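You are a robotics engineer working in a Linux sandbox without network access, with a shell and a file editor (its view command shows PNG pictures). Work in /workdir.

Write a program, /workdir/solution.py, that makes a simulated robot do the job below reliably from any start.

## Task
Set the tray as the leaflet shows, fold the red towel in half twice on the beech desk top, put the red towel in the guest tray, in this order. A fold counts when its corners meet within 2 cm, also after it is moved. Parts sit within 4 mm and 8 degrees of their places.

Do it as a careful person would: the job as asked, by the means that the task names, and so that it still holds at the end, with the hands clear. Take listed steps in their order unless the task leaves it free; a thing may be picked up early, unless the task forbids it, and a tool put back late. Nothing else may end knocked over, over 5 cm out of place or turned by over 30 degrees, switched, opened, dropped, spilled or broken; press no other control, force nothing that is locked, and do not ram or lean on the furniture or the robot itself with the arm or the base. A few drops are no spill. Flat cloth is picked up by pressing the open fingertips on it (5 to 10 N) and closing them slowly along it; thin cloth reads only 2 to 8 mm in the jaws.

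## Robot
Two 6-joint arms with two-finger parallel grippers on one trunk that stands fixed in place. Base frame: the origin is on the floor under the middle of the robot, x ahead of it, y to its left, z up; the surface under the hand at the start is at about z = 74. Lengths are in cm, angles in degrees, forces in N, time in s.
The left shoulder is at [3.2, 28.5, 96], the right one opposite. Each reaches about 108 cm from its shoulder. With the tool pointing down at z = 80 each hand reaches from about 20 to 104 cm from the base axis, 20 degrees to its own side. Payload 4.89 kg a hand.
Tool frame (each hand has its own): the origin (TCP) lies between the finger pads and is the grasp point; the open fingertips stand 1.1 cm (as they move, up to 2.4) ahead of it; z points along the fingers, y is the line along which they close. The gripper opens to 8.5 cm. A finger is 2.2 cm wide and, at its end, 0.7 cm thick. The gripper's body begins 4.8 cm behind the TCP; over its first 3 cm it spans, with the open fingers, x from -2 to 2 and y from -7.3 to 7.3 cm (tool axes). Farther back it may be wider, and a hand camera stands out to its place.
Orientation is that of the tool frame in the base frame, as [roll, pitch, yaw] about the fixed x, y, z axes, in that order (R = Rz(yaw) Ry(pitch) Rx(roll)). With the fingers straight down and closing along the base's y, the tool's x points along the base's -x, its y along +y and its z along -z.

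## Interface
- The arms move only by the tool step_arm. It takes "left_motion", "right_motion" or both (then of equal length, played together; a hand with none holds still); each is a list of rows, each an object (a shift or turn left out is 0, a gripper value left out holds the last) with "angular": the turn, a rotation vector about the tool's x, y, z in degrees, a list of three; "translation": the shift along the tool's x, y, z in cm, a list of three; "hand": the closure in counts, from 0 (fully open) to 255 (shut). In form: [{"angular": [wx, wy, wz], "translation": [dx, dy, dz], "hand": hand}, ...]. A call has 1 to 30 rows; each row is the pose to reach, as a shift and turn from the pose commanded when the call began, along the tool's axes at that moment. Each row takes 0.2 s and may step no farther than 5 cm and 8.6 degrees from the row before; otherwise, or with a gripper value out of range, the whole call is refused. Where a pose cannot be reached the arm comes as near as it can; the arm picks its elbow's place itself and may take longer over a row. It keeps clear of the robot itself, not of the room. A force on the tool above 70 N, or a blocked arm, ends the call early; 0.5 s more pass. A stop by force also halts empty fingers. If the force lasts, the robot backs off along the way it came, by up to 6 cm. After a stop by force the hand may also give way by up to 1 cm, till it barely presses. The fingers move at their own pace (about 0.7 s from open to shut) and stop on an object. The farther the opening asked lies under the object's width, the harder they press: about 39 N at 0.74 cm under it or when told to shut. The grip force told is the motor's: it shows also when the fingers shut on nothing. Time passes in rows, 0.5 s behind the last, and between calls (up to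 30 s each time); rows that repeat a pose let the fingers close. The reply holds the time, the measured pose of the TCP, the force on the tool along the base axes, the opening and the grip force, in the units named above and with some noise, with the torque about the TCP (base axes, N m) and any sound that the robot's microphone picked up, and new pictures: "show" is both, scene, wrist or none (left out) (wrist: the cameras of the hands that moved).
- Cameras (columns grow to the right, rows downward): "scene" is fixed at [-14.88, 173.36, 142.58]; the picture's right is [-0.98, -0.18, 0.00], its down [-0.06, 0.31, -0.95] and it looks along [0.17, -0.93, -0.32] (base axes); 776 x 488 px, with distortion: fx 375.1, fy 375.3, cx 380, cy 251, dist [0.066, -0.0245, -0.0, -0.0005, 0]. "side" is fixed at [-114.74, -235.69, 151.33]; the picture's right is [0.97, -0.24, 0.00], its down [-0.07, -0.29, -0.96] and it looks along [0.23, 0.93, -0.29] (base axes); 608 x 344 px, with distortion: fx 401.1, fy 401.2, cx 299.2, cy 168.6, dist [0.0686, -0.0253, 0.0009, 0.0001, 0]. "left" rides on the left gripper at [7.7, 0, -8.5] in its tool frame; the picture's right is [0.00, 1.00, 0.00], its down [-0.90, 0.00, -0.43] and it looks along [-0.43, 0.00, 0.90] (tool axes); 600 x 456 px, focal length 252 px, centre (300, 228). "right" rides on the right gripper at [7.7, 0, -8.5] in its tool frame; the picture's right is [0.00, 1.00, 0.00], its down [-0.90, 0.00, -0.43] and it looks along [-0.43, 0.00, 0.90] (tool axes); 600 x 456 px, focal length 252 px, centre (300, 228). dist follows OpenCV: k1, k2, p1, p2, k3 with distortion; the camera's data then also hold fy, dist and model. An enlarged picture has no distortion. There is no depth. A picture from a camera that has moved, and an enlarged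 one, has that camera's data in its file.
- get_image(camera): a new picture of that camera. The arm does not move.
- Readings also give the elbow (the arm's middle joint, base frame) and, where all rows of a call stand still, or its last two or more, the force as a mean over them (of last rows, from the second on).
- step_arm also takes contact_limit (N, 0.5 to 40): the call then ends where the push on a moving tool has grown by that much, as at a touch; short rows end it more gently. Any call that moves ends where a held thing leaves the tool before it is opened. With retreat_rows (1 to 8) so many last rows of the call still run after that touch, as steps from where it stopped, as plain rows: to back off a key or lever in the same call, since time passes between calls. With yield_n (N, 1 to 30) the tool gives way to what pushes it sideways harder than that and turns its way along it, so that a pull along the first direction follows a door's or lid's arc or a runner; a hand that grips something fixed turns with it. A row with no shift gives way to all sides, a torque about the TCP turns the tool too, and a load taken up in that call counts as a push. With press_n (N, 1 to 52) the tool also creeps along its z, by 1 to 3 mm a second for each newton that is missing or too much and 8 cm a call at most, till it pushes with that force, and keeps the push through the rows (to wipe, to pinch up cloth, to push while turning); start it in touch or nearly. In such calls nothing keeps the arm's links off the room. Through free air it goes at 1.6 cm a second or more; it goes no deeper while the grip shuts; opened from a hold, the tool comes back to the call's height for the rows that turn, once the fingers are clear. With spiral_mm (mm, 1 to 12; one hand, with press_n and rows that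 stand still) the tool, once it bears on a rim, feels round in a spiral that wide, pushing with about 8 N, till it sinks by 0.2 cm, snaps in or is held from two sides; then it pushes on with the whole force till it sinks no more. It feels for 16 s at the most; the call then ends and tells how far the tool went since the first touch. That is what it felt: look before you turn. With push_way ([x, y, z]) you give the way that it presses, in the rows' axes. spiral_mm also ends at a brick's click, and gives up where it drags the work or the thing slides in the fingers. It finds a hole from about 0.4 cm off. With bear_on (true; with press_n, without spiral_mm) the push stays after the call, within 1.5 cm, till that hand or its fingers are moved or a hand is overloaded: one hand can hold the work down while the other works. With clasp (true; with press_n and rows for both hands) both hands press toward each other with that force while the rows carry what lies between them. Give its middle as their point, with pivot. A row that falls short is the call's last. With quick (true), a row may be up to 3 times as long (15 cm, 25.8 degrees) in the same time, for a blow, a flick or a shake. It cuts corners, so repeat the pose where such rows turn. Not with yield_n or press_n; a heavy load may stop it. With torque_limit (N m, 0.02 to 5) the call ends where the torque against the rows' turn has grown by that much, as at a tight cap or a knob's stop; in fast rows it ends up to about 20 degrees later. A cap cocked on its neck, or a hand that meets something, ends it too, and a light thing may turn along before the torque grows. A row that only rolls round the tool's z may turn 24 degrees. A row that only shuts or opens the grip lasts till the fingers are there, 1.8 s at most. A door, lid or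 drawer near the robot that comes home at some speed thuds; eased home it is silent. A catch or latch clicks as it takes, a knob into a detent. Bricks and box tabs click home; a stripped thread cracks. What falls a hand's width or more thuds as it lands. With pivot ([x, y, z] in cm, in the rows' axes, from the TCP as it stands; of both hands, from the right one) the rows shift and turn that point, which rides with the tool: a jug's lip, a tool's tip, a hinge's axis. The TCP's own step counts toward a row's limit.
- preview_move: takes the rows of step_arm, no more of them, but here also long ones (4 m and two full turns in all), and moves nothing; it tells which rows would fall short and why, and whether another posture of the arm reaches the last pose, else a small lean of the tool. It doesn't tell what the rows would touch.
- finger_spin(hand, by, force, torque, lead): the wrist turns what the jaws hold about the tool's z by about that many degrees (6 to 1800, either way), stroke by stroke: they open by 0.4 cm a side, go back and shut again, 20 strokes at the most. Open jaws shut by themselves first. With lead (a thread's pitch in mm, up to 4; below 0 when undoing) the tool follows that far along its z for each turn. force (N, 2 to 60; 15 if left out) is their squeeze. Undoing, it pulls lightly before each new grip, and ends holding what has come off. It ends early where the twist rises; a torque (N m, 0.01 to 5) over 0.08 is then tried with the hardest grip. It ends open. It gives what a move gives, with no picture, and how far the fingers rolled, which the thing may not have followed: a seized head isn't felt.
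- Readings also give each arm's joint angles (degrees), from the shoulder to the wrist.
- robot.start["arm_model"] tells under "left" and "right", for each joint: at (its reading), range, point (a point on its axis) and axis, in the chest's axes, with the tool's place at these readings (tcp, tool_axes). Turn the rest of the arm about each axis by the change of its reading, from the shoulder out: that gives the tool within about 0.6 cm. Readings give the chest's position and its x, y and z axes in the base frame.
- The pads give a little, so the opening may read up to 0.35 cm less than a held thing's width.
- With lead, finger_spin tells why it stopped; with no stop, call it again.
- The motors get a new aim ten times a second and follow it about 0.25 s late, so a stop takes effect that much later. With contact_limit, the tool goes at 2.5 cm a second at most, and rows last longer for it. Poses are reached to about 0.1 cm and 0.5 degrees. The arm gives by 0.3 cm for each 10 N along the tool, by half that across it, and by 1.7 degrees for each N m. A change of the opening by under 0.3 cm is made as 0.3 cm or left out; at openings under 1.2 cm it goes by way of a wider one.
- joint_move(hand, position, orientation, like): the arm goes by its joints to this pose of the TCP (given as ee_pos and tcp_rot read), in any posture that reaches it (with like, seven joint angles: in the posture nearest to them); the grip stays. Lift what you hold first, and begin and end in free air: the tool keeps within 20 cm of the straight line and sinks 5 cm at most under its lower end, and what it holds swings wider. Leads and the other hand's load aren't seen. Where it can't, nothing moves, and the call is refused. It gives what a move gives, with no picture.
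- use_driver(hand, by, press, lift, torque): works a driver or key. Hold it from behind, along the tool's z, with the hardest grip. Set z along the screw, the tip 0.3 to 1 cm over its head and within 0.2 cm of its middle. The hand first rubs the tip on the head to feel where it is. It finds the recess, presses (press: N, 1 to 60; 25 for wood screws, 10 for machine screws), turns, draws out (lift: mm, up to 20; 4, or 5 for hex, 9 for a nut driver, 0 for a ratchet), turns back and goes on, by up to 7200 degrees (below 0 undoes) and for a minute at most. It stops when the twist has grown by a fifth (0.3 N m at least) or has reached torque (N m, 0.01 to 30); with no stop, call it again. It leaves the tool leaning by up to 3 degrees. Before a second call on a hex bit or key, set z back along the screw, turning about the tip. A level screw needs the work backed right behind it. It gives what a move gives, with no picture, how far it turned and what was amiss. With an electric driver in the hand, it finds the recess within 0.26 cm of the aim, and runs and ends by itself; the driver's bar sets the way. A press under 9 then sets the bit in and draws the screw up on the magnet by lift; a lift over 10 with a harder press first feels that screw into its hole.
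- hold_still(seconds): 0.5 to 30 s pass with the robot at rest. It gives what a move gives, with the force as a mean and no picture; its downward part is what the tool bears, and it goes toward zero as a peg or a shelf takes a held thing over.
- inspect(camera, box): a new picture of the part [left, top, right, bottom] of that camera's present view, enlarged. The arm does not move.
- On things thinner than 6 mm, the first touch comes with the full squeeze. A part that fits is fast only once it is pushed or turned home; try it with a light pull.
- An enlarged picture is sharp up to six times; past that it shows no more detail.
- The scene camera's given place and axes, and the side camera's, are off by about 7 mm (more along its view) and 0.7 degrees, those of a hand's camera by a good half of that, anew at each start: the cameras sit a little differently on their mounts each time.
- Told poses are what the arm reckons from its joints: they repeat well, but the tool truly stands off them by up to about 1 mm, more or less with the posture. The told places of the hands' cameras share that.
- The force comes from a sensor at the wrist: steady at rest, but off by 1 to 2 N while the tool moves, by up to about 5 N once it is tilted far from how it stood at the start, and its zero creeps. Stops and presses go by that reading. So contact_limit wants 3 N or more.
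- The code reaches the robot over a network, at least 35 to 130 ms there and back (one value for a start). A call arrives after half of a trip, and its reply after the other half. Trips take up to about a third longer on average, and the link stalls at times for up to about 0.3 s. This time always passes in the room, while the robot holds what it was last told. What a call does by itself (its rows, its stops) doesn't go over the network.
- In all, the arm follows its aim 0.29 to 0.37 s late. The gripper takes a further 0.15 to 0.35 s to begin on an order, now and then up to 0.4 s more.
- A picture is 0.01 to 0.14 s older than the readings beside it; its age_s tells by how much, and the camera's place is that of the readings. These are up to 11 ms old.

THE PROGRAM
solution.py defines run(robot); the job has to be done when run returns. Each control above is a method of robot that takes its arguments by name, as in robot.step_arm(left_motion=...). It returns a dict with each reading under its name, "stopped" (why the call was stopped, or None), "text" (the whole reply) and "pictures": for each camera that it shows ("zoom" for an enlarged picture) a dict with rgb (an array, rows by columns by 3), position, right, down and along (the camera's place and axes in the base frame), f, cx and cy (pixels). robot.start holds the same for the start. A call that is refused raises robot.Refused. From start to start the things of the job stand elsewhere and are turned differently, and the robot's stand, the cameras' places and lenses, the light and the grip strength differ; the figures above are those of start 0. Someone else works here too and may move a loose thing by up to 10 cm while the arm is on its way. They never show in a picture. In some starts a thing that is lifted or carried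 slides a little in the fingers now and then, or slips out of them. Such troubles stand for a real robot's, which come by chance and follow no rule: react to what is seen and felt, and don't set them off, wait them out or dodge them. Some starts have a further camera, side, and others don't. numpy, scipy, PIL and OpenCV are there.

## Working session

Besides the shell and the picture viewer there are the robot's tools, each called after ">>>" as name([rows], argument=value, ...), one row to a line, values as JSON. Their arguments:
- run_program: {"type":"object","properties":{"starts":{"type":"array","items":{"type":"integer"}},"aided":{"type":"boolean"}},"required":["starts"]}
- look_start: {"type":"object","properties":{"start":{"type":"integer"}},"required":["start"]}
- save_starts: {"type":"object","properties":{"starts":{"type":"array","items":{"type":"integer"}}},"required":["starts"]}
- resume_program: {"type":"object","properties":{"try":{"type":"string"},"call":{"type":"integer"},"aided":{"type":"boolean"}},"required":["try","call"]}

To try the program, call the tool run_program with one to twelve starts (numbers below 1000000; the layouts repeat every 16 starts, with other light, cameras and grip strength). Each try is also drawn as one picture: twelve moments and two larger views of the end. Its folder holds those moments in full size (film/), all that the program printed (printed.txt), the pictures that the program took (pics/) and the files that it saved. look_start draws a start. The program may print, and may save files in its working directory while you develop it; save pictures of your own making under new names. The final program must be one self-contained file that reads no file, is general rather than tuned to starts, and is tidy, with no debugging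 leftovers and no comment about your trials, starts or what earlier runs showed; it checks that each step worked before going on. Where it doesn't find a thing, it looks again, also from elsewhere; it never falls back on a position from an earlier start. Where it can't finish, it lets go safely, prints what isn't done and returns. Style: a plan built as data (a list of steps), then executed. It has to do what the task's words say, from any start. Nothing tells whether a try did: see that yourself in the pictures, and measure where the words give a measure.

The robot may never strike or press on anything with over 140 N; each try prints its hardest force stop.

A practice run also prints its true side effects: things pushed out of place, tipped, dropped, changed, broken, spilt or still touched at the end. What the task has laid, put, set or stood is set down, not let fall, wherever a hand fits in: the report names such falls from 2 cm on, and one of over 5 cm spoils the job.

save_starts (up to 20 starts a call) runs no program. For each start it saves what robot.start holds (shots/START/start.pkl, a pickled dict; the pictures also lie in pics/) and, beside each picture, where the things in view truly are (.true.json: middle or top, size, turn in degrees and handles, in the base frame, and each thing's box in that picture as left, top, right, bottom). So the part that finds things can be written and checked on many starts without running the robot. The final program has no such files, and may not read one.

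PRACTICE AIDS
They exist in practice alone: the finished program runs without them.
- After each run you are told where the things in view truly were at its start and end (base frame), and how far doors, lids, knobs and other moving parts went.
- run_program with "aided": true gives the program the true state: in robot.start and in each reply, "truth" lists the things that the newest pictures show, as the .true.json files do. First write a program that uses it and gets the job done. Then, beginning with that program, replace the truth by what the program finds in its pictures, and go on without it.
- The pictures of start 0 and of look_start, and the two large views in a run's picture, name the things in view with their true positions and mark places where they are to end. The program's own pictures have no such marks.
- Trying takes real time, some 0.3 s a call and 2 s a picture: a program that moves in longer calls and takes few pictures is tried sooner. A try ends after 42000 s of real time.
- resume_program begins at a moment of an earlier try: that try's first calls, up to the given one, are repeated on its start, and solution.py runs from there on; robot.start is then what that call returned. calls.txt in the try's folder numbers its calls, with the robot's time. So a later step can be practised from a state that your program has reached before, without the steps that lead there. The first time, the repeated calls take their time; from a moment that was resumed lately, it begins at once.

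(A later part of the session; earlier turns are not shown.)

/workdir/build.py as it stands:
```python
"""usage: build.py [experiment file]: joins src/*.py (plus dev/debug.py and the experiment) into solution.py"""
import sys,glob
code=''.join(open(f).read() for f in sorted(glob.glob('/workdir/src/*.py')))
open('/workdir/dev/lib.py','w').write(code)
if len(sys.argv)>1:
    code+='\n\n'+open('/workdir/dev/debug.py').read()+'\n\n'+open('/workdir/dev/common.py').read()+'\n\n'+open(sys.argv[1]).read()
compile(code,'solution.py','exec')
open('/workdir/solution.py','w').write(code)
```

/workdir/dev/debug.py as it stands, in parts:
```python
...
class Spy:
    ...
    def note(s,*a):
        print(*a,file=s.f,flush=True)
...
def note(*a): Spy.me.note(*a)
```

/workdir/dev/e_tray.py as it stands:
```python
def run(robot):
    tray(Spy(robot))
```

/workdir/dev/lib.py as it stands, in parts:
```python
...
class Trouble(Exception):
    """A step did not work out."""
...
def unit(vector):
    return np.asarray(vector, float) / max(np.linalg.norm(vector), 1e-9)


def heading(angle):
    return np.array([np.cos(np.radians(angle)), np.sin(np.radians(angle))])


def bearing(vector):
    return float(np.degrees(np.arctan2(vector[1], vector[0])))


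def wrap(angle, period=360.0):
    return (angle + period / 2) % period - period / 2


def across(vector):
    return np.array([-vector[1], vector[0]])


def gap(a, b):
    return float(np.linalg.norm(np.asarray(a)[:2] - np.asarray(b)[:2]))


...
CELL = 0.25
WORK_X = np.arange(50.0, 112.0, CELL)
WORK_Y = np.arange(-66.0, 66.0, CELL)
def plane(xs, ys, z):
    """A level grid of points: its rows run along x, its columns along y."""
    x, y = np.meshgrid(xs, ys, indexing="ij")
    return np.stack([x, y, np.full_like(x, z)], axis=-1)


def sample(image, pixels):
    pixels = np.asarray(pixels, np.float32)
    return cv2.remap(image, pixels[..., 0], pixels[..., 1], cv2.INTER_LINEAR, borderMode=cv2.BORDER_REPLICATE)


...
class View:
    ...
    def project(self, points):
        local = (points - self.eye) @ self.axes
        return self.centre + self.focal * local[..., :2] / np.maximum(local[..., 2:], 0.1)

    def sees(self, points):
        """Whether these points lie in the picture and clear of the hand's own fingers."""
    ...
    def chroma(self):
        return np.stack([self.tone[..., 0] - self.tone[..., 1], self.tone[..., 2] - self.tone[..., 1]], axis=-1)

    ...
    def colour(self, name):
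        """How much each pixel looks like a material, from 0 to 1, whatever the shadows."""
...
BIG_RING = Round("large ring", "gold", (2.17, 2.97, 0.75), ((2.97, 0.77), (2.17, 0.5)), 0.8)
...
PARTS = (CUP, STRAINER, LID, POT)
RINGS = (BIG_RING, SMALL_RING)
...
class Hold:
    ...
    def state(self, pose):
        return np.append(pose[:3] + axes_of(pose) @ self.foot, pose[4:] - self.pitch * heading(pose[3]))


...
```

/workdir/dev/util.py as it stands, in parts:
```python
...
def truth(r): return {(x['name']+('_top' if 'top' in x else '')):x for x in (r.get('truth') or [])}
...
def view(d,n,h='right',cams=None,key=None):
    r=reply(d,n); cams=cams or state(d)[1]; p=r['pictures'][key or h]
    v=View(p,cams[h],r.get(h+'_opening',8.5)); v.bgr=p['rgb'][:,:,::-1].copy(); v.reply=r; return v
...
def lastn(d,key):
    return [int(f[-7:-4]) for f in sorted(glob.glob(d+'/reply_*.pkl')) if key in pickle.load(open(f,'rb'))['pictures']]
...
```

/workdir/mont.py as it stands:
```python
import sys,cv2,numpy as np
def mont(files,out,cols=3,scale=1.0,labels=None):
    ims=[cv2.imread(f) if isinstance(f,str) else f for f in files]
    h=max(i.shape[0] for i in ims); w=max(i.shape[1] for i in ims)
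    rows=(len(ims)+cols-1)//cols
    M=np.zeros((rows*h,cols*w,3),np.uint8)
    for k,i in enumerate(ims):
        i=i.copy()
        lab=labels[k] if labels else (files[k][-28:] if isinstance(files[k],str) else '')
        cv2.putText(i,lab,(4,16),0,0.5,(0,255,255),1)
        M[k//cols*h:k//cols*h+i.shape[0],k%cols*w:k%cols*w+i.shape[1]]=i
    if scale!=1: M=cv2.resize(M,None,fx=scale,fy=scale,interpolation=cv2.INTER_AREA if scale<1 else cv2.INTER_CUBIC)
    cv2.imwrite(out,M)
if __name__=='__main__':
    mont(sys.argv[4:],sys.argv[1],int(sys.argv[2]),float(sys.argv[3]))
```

View /workdir/view/a.png

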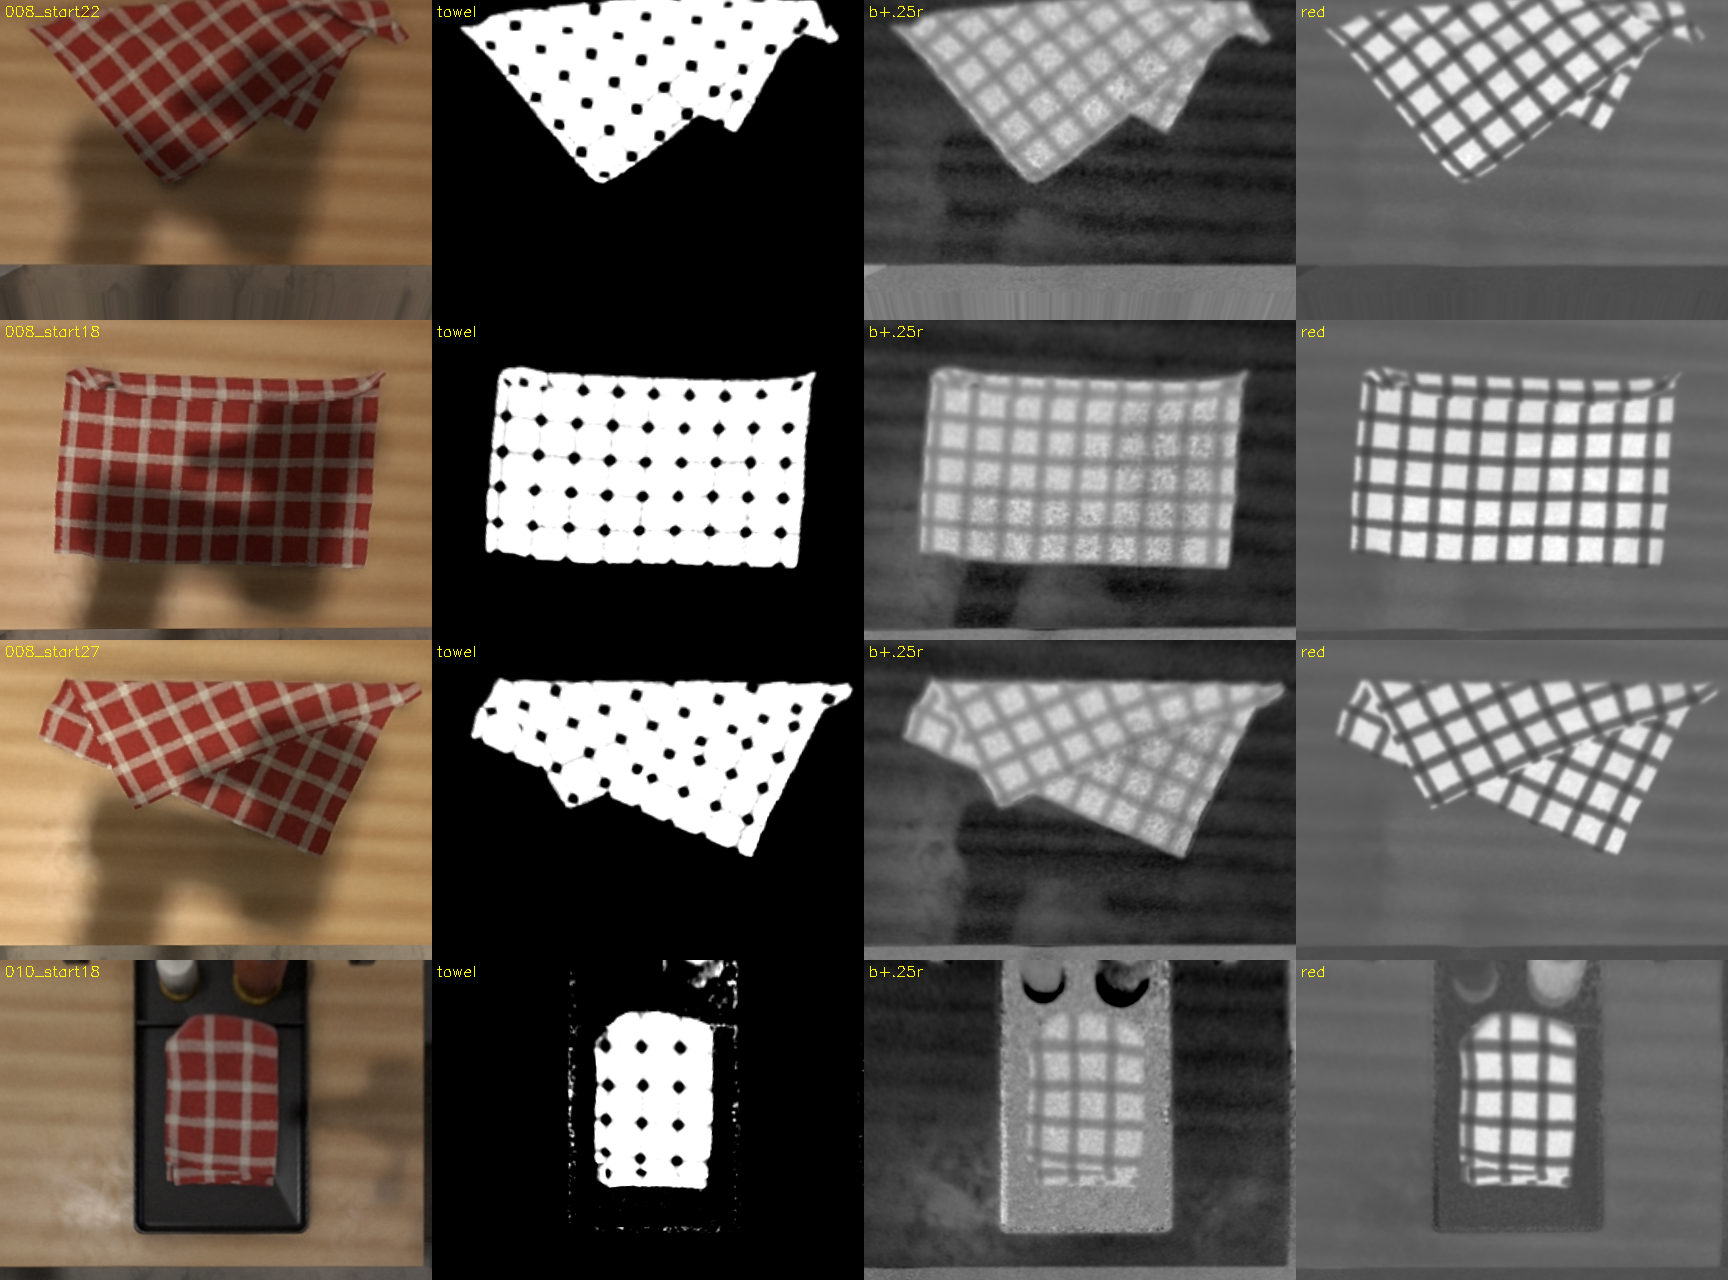

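```bash
cd /workdir && tail -32 runs/008_start27/log.txt | cut -c1-260; grep -il "left the tool\|slid\|slip" runs/*/log.txt runs/*/printed.txt
```

```text
      towel [[62.6, -11.6, 78.1], [76.8, -5.4, 74.1], [72.9, 27.5, 77.4], [71.9, 14.3, 74.1]] 0.36 79.9
#68 936s step_arm t=182.1 | l13 [63.1, 21.39, 101.3] [-179.8, -0.3, 89.9] F[-0.3, -0.1, -1.0] o1.09 | r13 [63.16, -13.35, 101.19] [179.9, 0.1, -89.8] F[-0.2, 0.5, -0.6] o0.32 show=wrist
      towel [[63.1, -16.6, 100.4], [65.0, -7.3, 79.4], [61.0, 23.8, 100.0], [61.9, 16.6, 86.5]] 0.24 102.3
#69 969s step_arm t=185.0 | l10 [63.09, 25.66, 101.23] [-179.8, -0.3, 89.9] F[-0.7, -1.7, -0.8] o1.09 | r10 [63.17, -17.67, 101.16] [179.8, 0.1, -89.8] F[-0.7, 1.9, -0.1] o0.32 contact_limit=3.0 show=both STOP stopped in row 10 (left hand): the force on the to
      towel [[63.1, -20.8, 100.4], [64.9, -6.6, 81.3], [61.4, 28.3, 98.2], [60.0, 16.0, 88.4]] 0.13 102.3
   stretched to 43.33859309634579 [-0.7 -1.7 -0.8] [-0.7  1.9 -0.1]
#70 1032s step_arm t=189.1 | l17 [85.07, 25.14, 77.6] [179.9, 0.2, 89.9] F[-1.1, -1.1, -0.6] o1.09 | r17 [85.05, -17.37, 77.61] [179.9, -0.2, -90.3] F[-0.4, 0.8, -0.2] o0.32 show=wrist
      towel [[84.9, -20.5, 76.8], [67.7, -7.2, 74.1], [83.4, 28.2, 75.0], [73.8, 16.2, 74.1]] 0.45 78.7
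#71 1055s step_arm t=190.8 | l2 [85.07, 25.15, 77.61] [179.9, 0.2, 89.9] F[-1.1, -0.1, -0.7] o4.48 | r2 [85.05, -17.39, 77.62] [180.0, -0.2, -90.3] F[-0.5, -0.2, 0.2] o4.51 
#72 1069s step_arm t=192.5 | l5 [85.1, 25.17, 86.69] [179.8, 0.2, 89.9] F[-0.6, -0.6, -0.9] o4.48 | r5 [85.06, -17.39, 86.67] [180.0, -0.2, -90.3] F[-0.8, -0.1, -0.7] o4.51 
#73 1081s step_arm t=196.0 | l14 [75.18, 10.02, 112.07] [-179.9, 0.1, -179.9] F[-1.1, 0.3, -0.1] o8.48 | r14 [75.07, -20.04, 111.95] [180.0, 0.1, 179.9] F[-0.2, -0.1, -0.7] o8.51 show=wrist
      towel [[87.7, -19.7, 76.0], [67.8, -7.9, 74.1], [83.0, 27.5, 74.1], [74.0, 15.2, 74.1]] 0.6 76.0
#74 1082s inspect camera=left box=[107, 27, 427, 271]
#75 1095s step_arm t=199.4 | l13 [83.92, 25.38, 77.16] [179.8, -0.3, -155.7] F[-0.5, -0.2, -0.5] o4.48 | r13 [69.97, -7.15, 77.13] [-179.9, -0.2, 109.7] F[-1.0, 0.1, 0.1] o4.51 show=wrist
#76 1109s step_arm t=201.1 | l5 [83.94, 25.35, 76.32] [180.0, 0.1, -155.3] F[-1.3, 1.1, 8.6] o4.51 | r5 [70.01, -7.15, 76.21] [179.8, -0.2, 109.7] F[-1.5, -0.6, 8.6] o4.64 press_n=7.0
#77 1217s step_arm t=209.0 | l5 [83.95, 25.26, 76.57] [-179.6, -0.3, -155.4] F[-1.3, -3.0, 7.0] o0.32 | r5 [70.08, -7.03, 76.52] [179.4, 0.1, 109.3] F[2.5, 2.8, 6.8] o0.45 press_n=7.0
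   pinched [(0.32, 2.0), (0.45, 5.7)]
#78 1239s step_arm t=210.9 | l3 [83.91, 25.39, 79.13] [179.9, -0.1, -155.4] F[-0.9, -1.0, -0.9] o0.00 | r3 [70.01, -7.15, 79.04] [179.9, 0.2, 109.3] F[-0.2, -0.3, -0.9] o0.35 show=wrist
      towel [[85.8, -20.1, 75.9], [69.9, -7.2, 76.6], [82.8, 26.8, 74.1], [72.8, 15.2, 74.1]] 0.59 77.9
MISSED
#79 1275s step_arm t=214.2 | l13 [63.05, 18.95, 104.04] [179.9, -0.1, -155.4] F[-0.7, -0.2, -0.7] o0.00 | r13 [63.26, -11.11, 104.14] [-179.6, 0.0, 109.7] F[-0.6, -0.1, -1.1] o0.35 show=wrist
      towel [[65.0, -18.5, 79.3], [63.2, -11.1, 101.7], [66.2, 7.5, 74.1], [62.5, 2.0, 83.5]] 0.21 102.7
#80 1294s step_arm t=216.6 | l8 [63.08, 22.93, 104.06] [-180.0, -0.1, -155.4] F[-1.1, -0.5, -0.3] o0.00 | r8 [63.24, -15.12, 104.14] [-179.6, 0.0, 109.7] F[-0.3, 0.4, -0.9] o0.35 contact_limit=3.0 show=both
      towel [[65.3, -21.9, 79.2], [63.1, -15.1, 101.7], [63.0, 4.5, 74.1], [60.8, -1.7, 83.8]] 0.22 102.7
   stretched to 38.01354750201967 [-1.1 -0.5 -0.3] [-0.3  0.4 -0.9]
#81 1325s step_arm t=221.1 | l19 [87.04, 22.71, 77.2] [179.9, -0.1, -155.4] F[-1.2, 0.2, 0.0] o0.00 | r19 [86.98, -14.6, 77.2] [-179.7, -0.2, 109.7] F[-0.6, 0.0, 0.0] o0.35 show=wrist
      towel [[73.0, -18.9, 74.1], [86.9, -14.6, 74.7], [62.5, 4.5, 74.1], [65.3, -2.8, 74.4]] 0.4 79.9
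#82 1335s step_arm t=222.8 | l2 [87.03, 22.71, 77.19] [179.9, -0.1, -155.4] F[-1.3, 0.2, -0.2] o4.48 | r2 [86.97, -14.6, 77.19] [-179.7, -0.2, 109.7] F[-0.6, 0.2, 0.1] o4.54 
#83 1340s step_arm t=224.5 | l5 [87.05, 22.68, 86.25] [179.9, -0.1, -155.4] F[-0.5, 0.1, -0.6] o4.48 | r5 [87.05, -14.65, 86.19] [-179.7, -0.2, 109.7] F[-0.6, -0.1, -0.5] o4.54 
#84 1346s step_arm t=227.3 | l11 [75.0, 9.86, 111.85] [179.5, 0.2, 179.8] F[-0.1, 0.4, -0.5] o8.48 | r11 [75.12, -20.01, 111.87] [-179.9, 0.1, -180.0] F[-0.5, 0.0, -0.5] o8.51 show=wrist
      towel [[73.0, -18.9, 74.1], [87.7, -14.0, 76.0], [62.5, 4.5, 74.1], [65.2, -2.8, 74.4]] 0.41 79.9
#85 1347s inspect camera=left box=[106, 28, 426, 272]
runs/008_start29/log.txt
runs/008_start29/printed.txt
```

```bash
cd /workdir && cat > src/f_cloth.py <<'E'


# ---------------------------------------------------------------- seeing the towel

TOWEL_LONG, TOWEL_SHORT = 38.8, 27.3
GRID = plane(WORK_X, WORK_Y, 0.0)[..., :2]


def disc(radius):
    ticks = np.arange(-round(radius / CELL), round(radius / CELL) + 1) * CELL
    return np.hypot(*np.meshgrid(ticks, ticks)) <= radius + 0.05


def within(xy, radius):
    return np.linalg.norm(GRID - xy[:2], axis=-1) < radius


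@dataclass
class Corner:
    """A point of the silhouette that juts out, the way into the cloth from it, and its angle."""

    tip: np.ndarray
    inward: np.ndarray
    angle: float


@dataclass
class Box:
    """The rectangle that the silhouette fills best."""

    centre: np.ndarray
    axes: np.ndarray  # the directions of its long and its short side
    size: np.ndarray
    misfit: float     # how far the silhouette's farthest part stands out of it


class Cloth:
    """The towel's silhouette and check pattern on the work area, as one view shows them."""

    def __init__(self, bench, view, height=0.3):
        grid = plane(WORK_X, WORK_Y, bench.desk + height)
        pixels, rings = view.project(grid), np.mean([bench.places[ring][:2] for ring in RINGS], axis=0)
        crockery = (GRID[..., 0] > rings[0] - 4.5) & (GRID[..., 1] < rings[1] + 11.0)
        self.view, self.seen = view, view.sees(grid)
        red = ndimage.binary_opening(self.seen & ~crockery & (sample(view.colour("towel"), pixels) > 0.5), disc(0.4))
        patches, _ = ndimage.label(ndimage.binary_fill_holes(ndimage.binary_closing(red, disc(1.0))))
        self.mask = patches == 1 + np.argmax(np.bincount(patches.ravel(), minlength=2)[1:])
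        self.points = GRID[self.mask]
        self.share = len(self.points) * CELL ** 2 / (TOWEL_LONG * TOWEL_SHORT)
        self.pattern = sample(view.chroma()[..., 0], pixels)

    def is_whole(self):
        return self.share > 0.08 and self.seen[ndimage.binary_dilation(self.mask, iterations=2)].all()

    def corner_at(self, tip, radius=5.0):
        near = self.mask & within(tip, radius)
        return Corner(tip, unit(GRID[near].mean(axis=0) - tip), 360.0 * near.sum() / disc(radius).sum())

    def corners(self, radius=3.5):
        kernel = disc(radius).astype(np.float32)
        cover = cv2.filter2D(self.mask.astype(np.float32), -1, kernel / kernel.sum())
        cover[~self.mask] = 1.0
        tips = (cover == ndimage.minimum_filter(cover, size=int(6.0 / CELL))) & (cover < 0.42)
        return [self.corner_at(tip) for tip in GRID[tips]]

    def weave(self, xy, radius):
        """The direction of the uppermost layer's stripes around a point, up to a quarter turn."""
        slope = ndimage.sobel(self.pattern, 0) + 1j * ndimage.sobel(self.pattern, 1)
        slope = slope[ndimage.binary_erosion(self.mask, iterations=2) & within(xy, radius)]
        return np.angle(np.sum(slope ** 4 / (np.abs(slope) ** 2 + 1e-6)), deg=True) / 4

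    def span(self, along, aside, low, high):
        """Where the cloth begins and ends along a direction, over a band of places across it."""
        position, offset = self.points @ along, self.points @ aside
        lines = [position[np.abs(offset - middle) < 0.3] for middle in np.arange(low, high, 0.5)]
        ends = [(line.min(), line.max()) for line in lines if len(line)]
        if not ends:
            raise Trouble("the towel is out of shape")
        return np.median(ends, axis=0)

    def box(self):
        angle = self.weave(self.points.mean(axis=0), 25.0)
        axes = np.array(sorted((heading(angle), heading(angle + 90.0)), key=lambda axis: -np.std(self.points @ axis)))
        spans = np.array([self.span(along, aside, *np.percentile(self.points @ aside, (10, 90)))
                          for along, aside in (axes, axes[::-1])])
        centre, size = spans.mean(axis=1) @ axes, spans[:, 1] - spans[:, 0]
        return Box(centre, axes, size, float(np.max(np.abs((self.points - centre) @ axes.T) - size / 2)))

    def top_edge(self, ends):
        """The corners of the upper layer's long edge, where the towel lies creased between these two points."""
        middle, inward = np.mean(ends, axis=0), across(unit(ends[1] - ends[0]))
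        inward *= np.sign((self.points.mean(axis=0) - middle) @ inward)
        upper, choices = self.weave(middle + 4.5 * inward, 4.5), []
        for apex, other in itertools.permutations(self.corners(), 2):
            if (apex.tip - middle) @ inward > max(6.0, (other.tip - middle) @ inward):
                weave = self.weave(apex.tip + 3.5 * apex.inward, 3.5)
                errors = (wrap(weave - upper, 90.0) / 6.0, wrap(bearing(other.tip - apex.tip) - weave, 90.0) / 8.0,
                          (gap(apex.tip, other.tip) - TOWEL_LONG + 1.0) / 3.0)
                note('      pair', apex.tip, other.tip, np.round(errors, 1)) if abs(errors[2]) < 2.5 else 0
                choices.append((np.linalg.norm(errors), apex, other))
        error, *edge = min(choices, key=lambda choice: choice[0], default=(np.inf,))
        if error > 3.0:
            raise Trouble("no free edge of the towel is to be seen")
        return edge
E
python build.py dev/e_tray.py && cd dev && cat >> util.py <<'E'
import lib
lib.note=print
class B:
    def __init__(s,d):
        st,s.cameras=state(d); s.desk=st['desk']; s.wood=st['wood']; s.places={x:st['places'][x.name] for x in PARTS+RINGS}
def mark(im,p,x1=98,y1=32,k=16,col=(255,255,0),d=None):
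    q=lambda p:(int((y1-p[1])*k),int((x1-p[0])*k)); cv2.circle(im,q(p),4,col,1)
    if d is not None: cv2.line(im,q(p),q(p[:2]+3*d),col,1)
E
cat > t15.py <<'E'
from util import *
for d in sorted(glob.glob('/workdir/runs/008_start*')):
    b=B(d); z=lastn(d,'zoom'); v=view(d,z[1]-1,'left'); t=time.time(); c=Cloth(b,v)
    X=b.places[BIG_RING][0]-17; print(d[-7:],'share %.2f'%c.share,c.is_whole(),truth(v.reply)['red towel']['own_corners'])
    print('   ',[(k.tip.tolist(),round(k.angle)) for k in c.corners()])
    print('  ->',[k.tip for k in c.top_edge(np.array([[X+10,25.],[X+10,-17]]))],time.time()-t)
for d,k,h,ht in (('008_start18',-1,'left',.2),('009_start18',0,'left',.4),('009_start18',1,'right',.9),('010_start18',0,'right',.9),('010_start18',1,'right',1.4),('009_start18',2,'right',1.4)):
    d='/workdir/runs/'+d; v=view(d,lastn(d,'zoom')[k]-1,h); c=Cloth(B(d),v,ht); x=c.box(); print(d[-11:],'share %.3f'%c.share,x.centre,x.size,bearing(x.axes[0]),x.misfit,truth(v.reply)['red towel']['own_corners'])
E
python t15.py
```

```text
start16 share 0.52 True [[83.8, -15.5, 74.2], [72.3, -8.8, 74.3], [81.8, 29.0, 74.4], [71.1, 15.3, 74.1]]
    [([71.5, 15.75], 107), ([72.5, -8.75], 93), ([81.75, 28.75], 101), ([83.5, -15.0], 76), ([86.5, 27.25], 122), ([89.0, -12.0], 131)]
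      pair [71.5  15.75] [ 83.5 -15. ] [-1.3 -2.1 -1.6]
      pair [71.5  15.75] [ 89. -12.] [-1.3 -0.8 -1.7]
      pair [72.5  -8.75] [81.75 28.75] [ 5.6 -0.4  0.3]
      pair [72.5  -8.75] [86.5  27.25] [ 5.6 -1.4  0.3]
  -> [array([71.5 , 15.75]), array([ 89., -12.])] 0.2146446704864502
start18 share 0.58 True [[87.4, -16.8, 75.1], [68.2, -4.2, 74.1], [83.8, 29.4, 74.1], [72.2, 17.5, 74.6]]
    [([68.25, -4.25], 99), ([73.0, 18.25], 120), ([83.5, 29.25], 97), ([88.75, 28.0], 106), ([89.0, -16.75], 64)]
      pair [68.25 -4.25] [83.5  29.25] [ 3.7  0.2 -0.3]
      pair [68.25 -4.25] [88.75 28.  ] [ 3.7 -0.8  0.1]
      pair [73.   18.25] [ 89.   -16.75] [-1.7 -0.8  0.2]
  -> [array([73.  , 18.25]), array([ 89.  , -16.75])] 0.21679449081420898
start21 share 0.54 True [[85.2, -19.2, 74.1], [71.3, -7.9, 74.1], [87.7, 26.6, 74.9], [70.0, 14.5, 74.3]]
    [([71.25, 15.25], 117), ([71.75, -8.0], 96), ([85.75, -20.25], 83), ([88.0, 25.75], 97)]
      pair [71.25 15.25] [ 85.75 -20.25] [ 0.2 -0.6  0.2]
      pair [71.75 -8.  ] [88.   25.75] [ 6.7 -0.2 -0.1]
  -> [array([71.25, 15.25]), array([ 85.75, -20.25])] 0.20096921920776367
start22 share 0.58 True [[90.3, -19.1, 74.5], [78.3, -6.0, 74.1], [91.3, 28.7, 75.1], [72.2, 10.9, 76.0]]
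    [([72.25, 11.0], 115), ([78.75, -6.0], 99), ([90.0, -18.5], 54), ([91.5, 28.0], 71), ([95.0, -15.5], 115)]
      pair [72.25 11.  ] [ 90.  -18.5] [ 0.2 -1.1 -1.1]
      pair [72.25 11.  ] [ 95.  -15.5] [ 0.2  0.1 -1. ]
      pair [78.75 -6.  ] [91.5 28. ] [ 2.3  2.1 -0.5]
  -> [array([72.25, 11.  ]), array([ 95. , -15.5])] 0.2385547161102295
start27 share 0.60 True [[87.7, -19.7, 76.0], [67.8, -7.9, 74.1], [83.0, 27.5, 74.1], [74.0, 15.2, 74.1]]
    [([68.25, -8.0], 96), ([74.25, 15.25], 106), ([83.0, 27.0], 99), ([89.25, -20.25], 55), ([90.0, 23.75], 119)]
      pair [68.25 -8.  ] [83. 27.] [6.8 0.1 0.1]
      pair [68.25 -8.  ] [90.   23.75] [ 6.8 -1.4  0.2]
      pair [74.25 15.25] [ 89.25 -20.25] [ 0.1 -0.4  0.2]
  -> [array([74.25, 15.25]), array([ 89.25, -20.25])] 0.19368863105773926
start29 share 0.53 True [[85.6, -16.1, 74.1], [71.5, -4.1, 74.1], [87.0, 30.0, 74.9], [70.4, 15.4, 74.2]]
    [([71.5, 16.25], 117), ([71.75, -4.25], 100), ([85.0, -15.5], 75), ([89.25, 29.75], 78)]
      pair [71.5  16.25] [ 85.  -15.5] [-0.1 -1.6 -1.1]
      pair [71.75 -4.25] [89.25 29.75] [ 4.4 -0.   0.1]
  -> [array([71.5 , 16.25]), array([ 85. , -15.5])] 0.18302369117736816
008_start18 share 0.864 [76.33  5.15] [39.03 23.04] 86.85822296142578 1.776506365539369 [[87.2, -14.8, 77.0], [64.2, -13.3, 74.1], [66.4, 25.3, 74.1], [86.2, 20.9, 74.2]]
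009_start18 share 0.503 [70.76  4.97] [39.45 13.2 ] 89.13909912109375 0.6464366326665978 [[77.9, -14.4, 74.1], [77.7, -13.6, 74.1], [77.3, 24.7, 74.4], [76.6, 22.3, 76.9]]
009_start18 share 0.248 [71.13 -5.38] [19.25 13.78] 89.19668579101562 0.4473827445748615 [[77.9, -1.2, 74.1], [76.0, 3.0, 74.1], [77.1, 5.1, 74.4], [77.5, 3.2, 75.0]]
010_start18 share 0.239 [71.2  -6.67] [19.87 12.82] 87.26222229003906 0.6258682289528767 [[71.6, 1.7, 74.1], [76.7, 3.6, 74.1], [77.4, 3.9, 74.5], [77.8, 1.3, 76.0]]
010_start18 share 0.268 [ 77.09 -35.69] [20.59 13.91] -2.487917184829712 0.2713084677203579 [[67.5, -34.9, 74.6], [67.7, -28.9, 74.6], [67.0, -30.0, 75.4], [69.8, -29.0, 75.9]]
009_start18 share 0.248 [ 74.11 -35.21] [19.23 13.58] -0.6400091052055359 0.7010828633088408 [[82.2, -41.7, 74.6], [83.1, -41.3, 74.6], [83.8, -40.1, 75.3], [80.4, -41.4, 75.2]]
```

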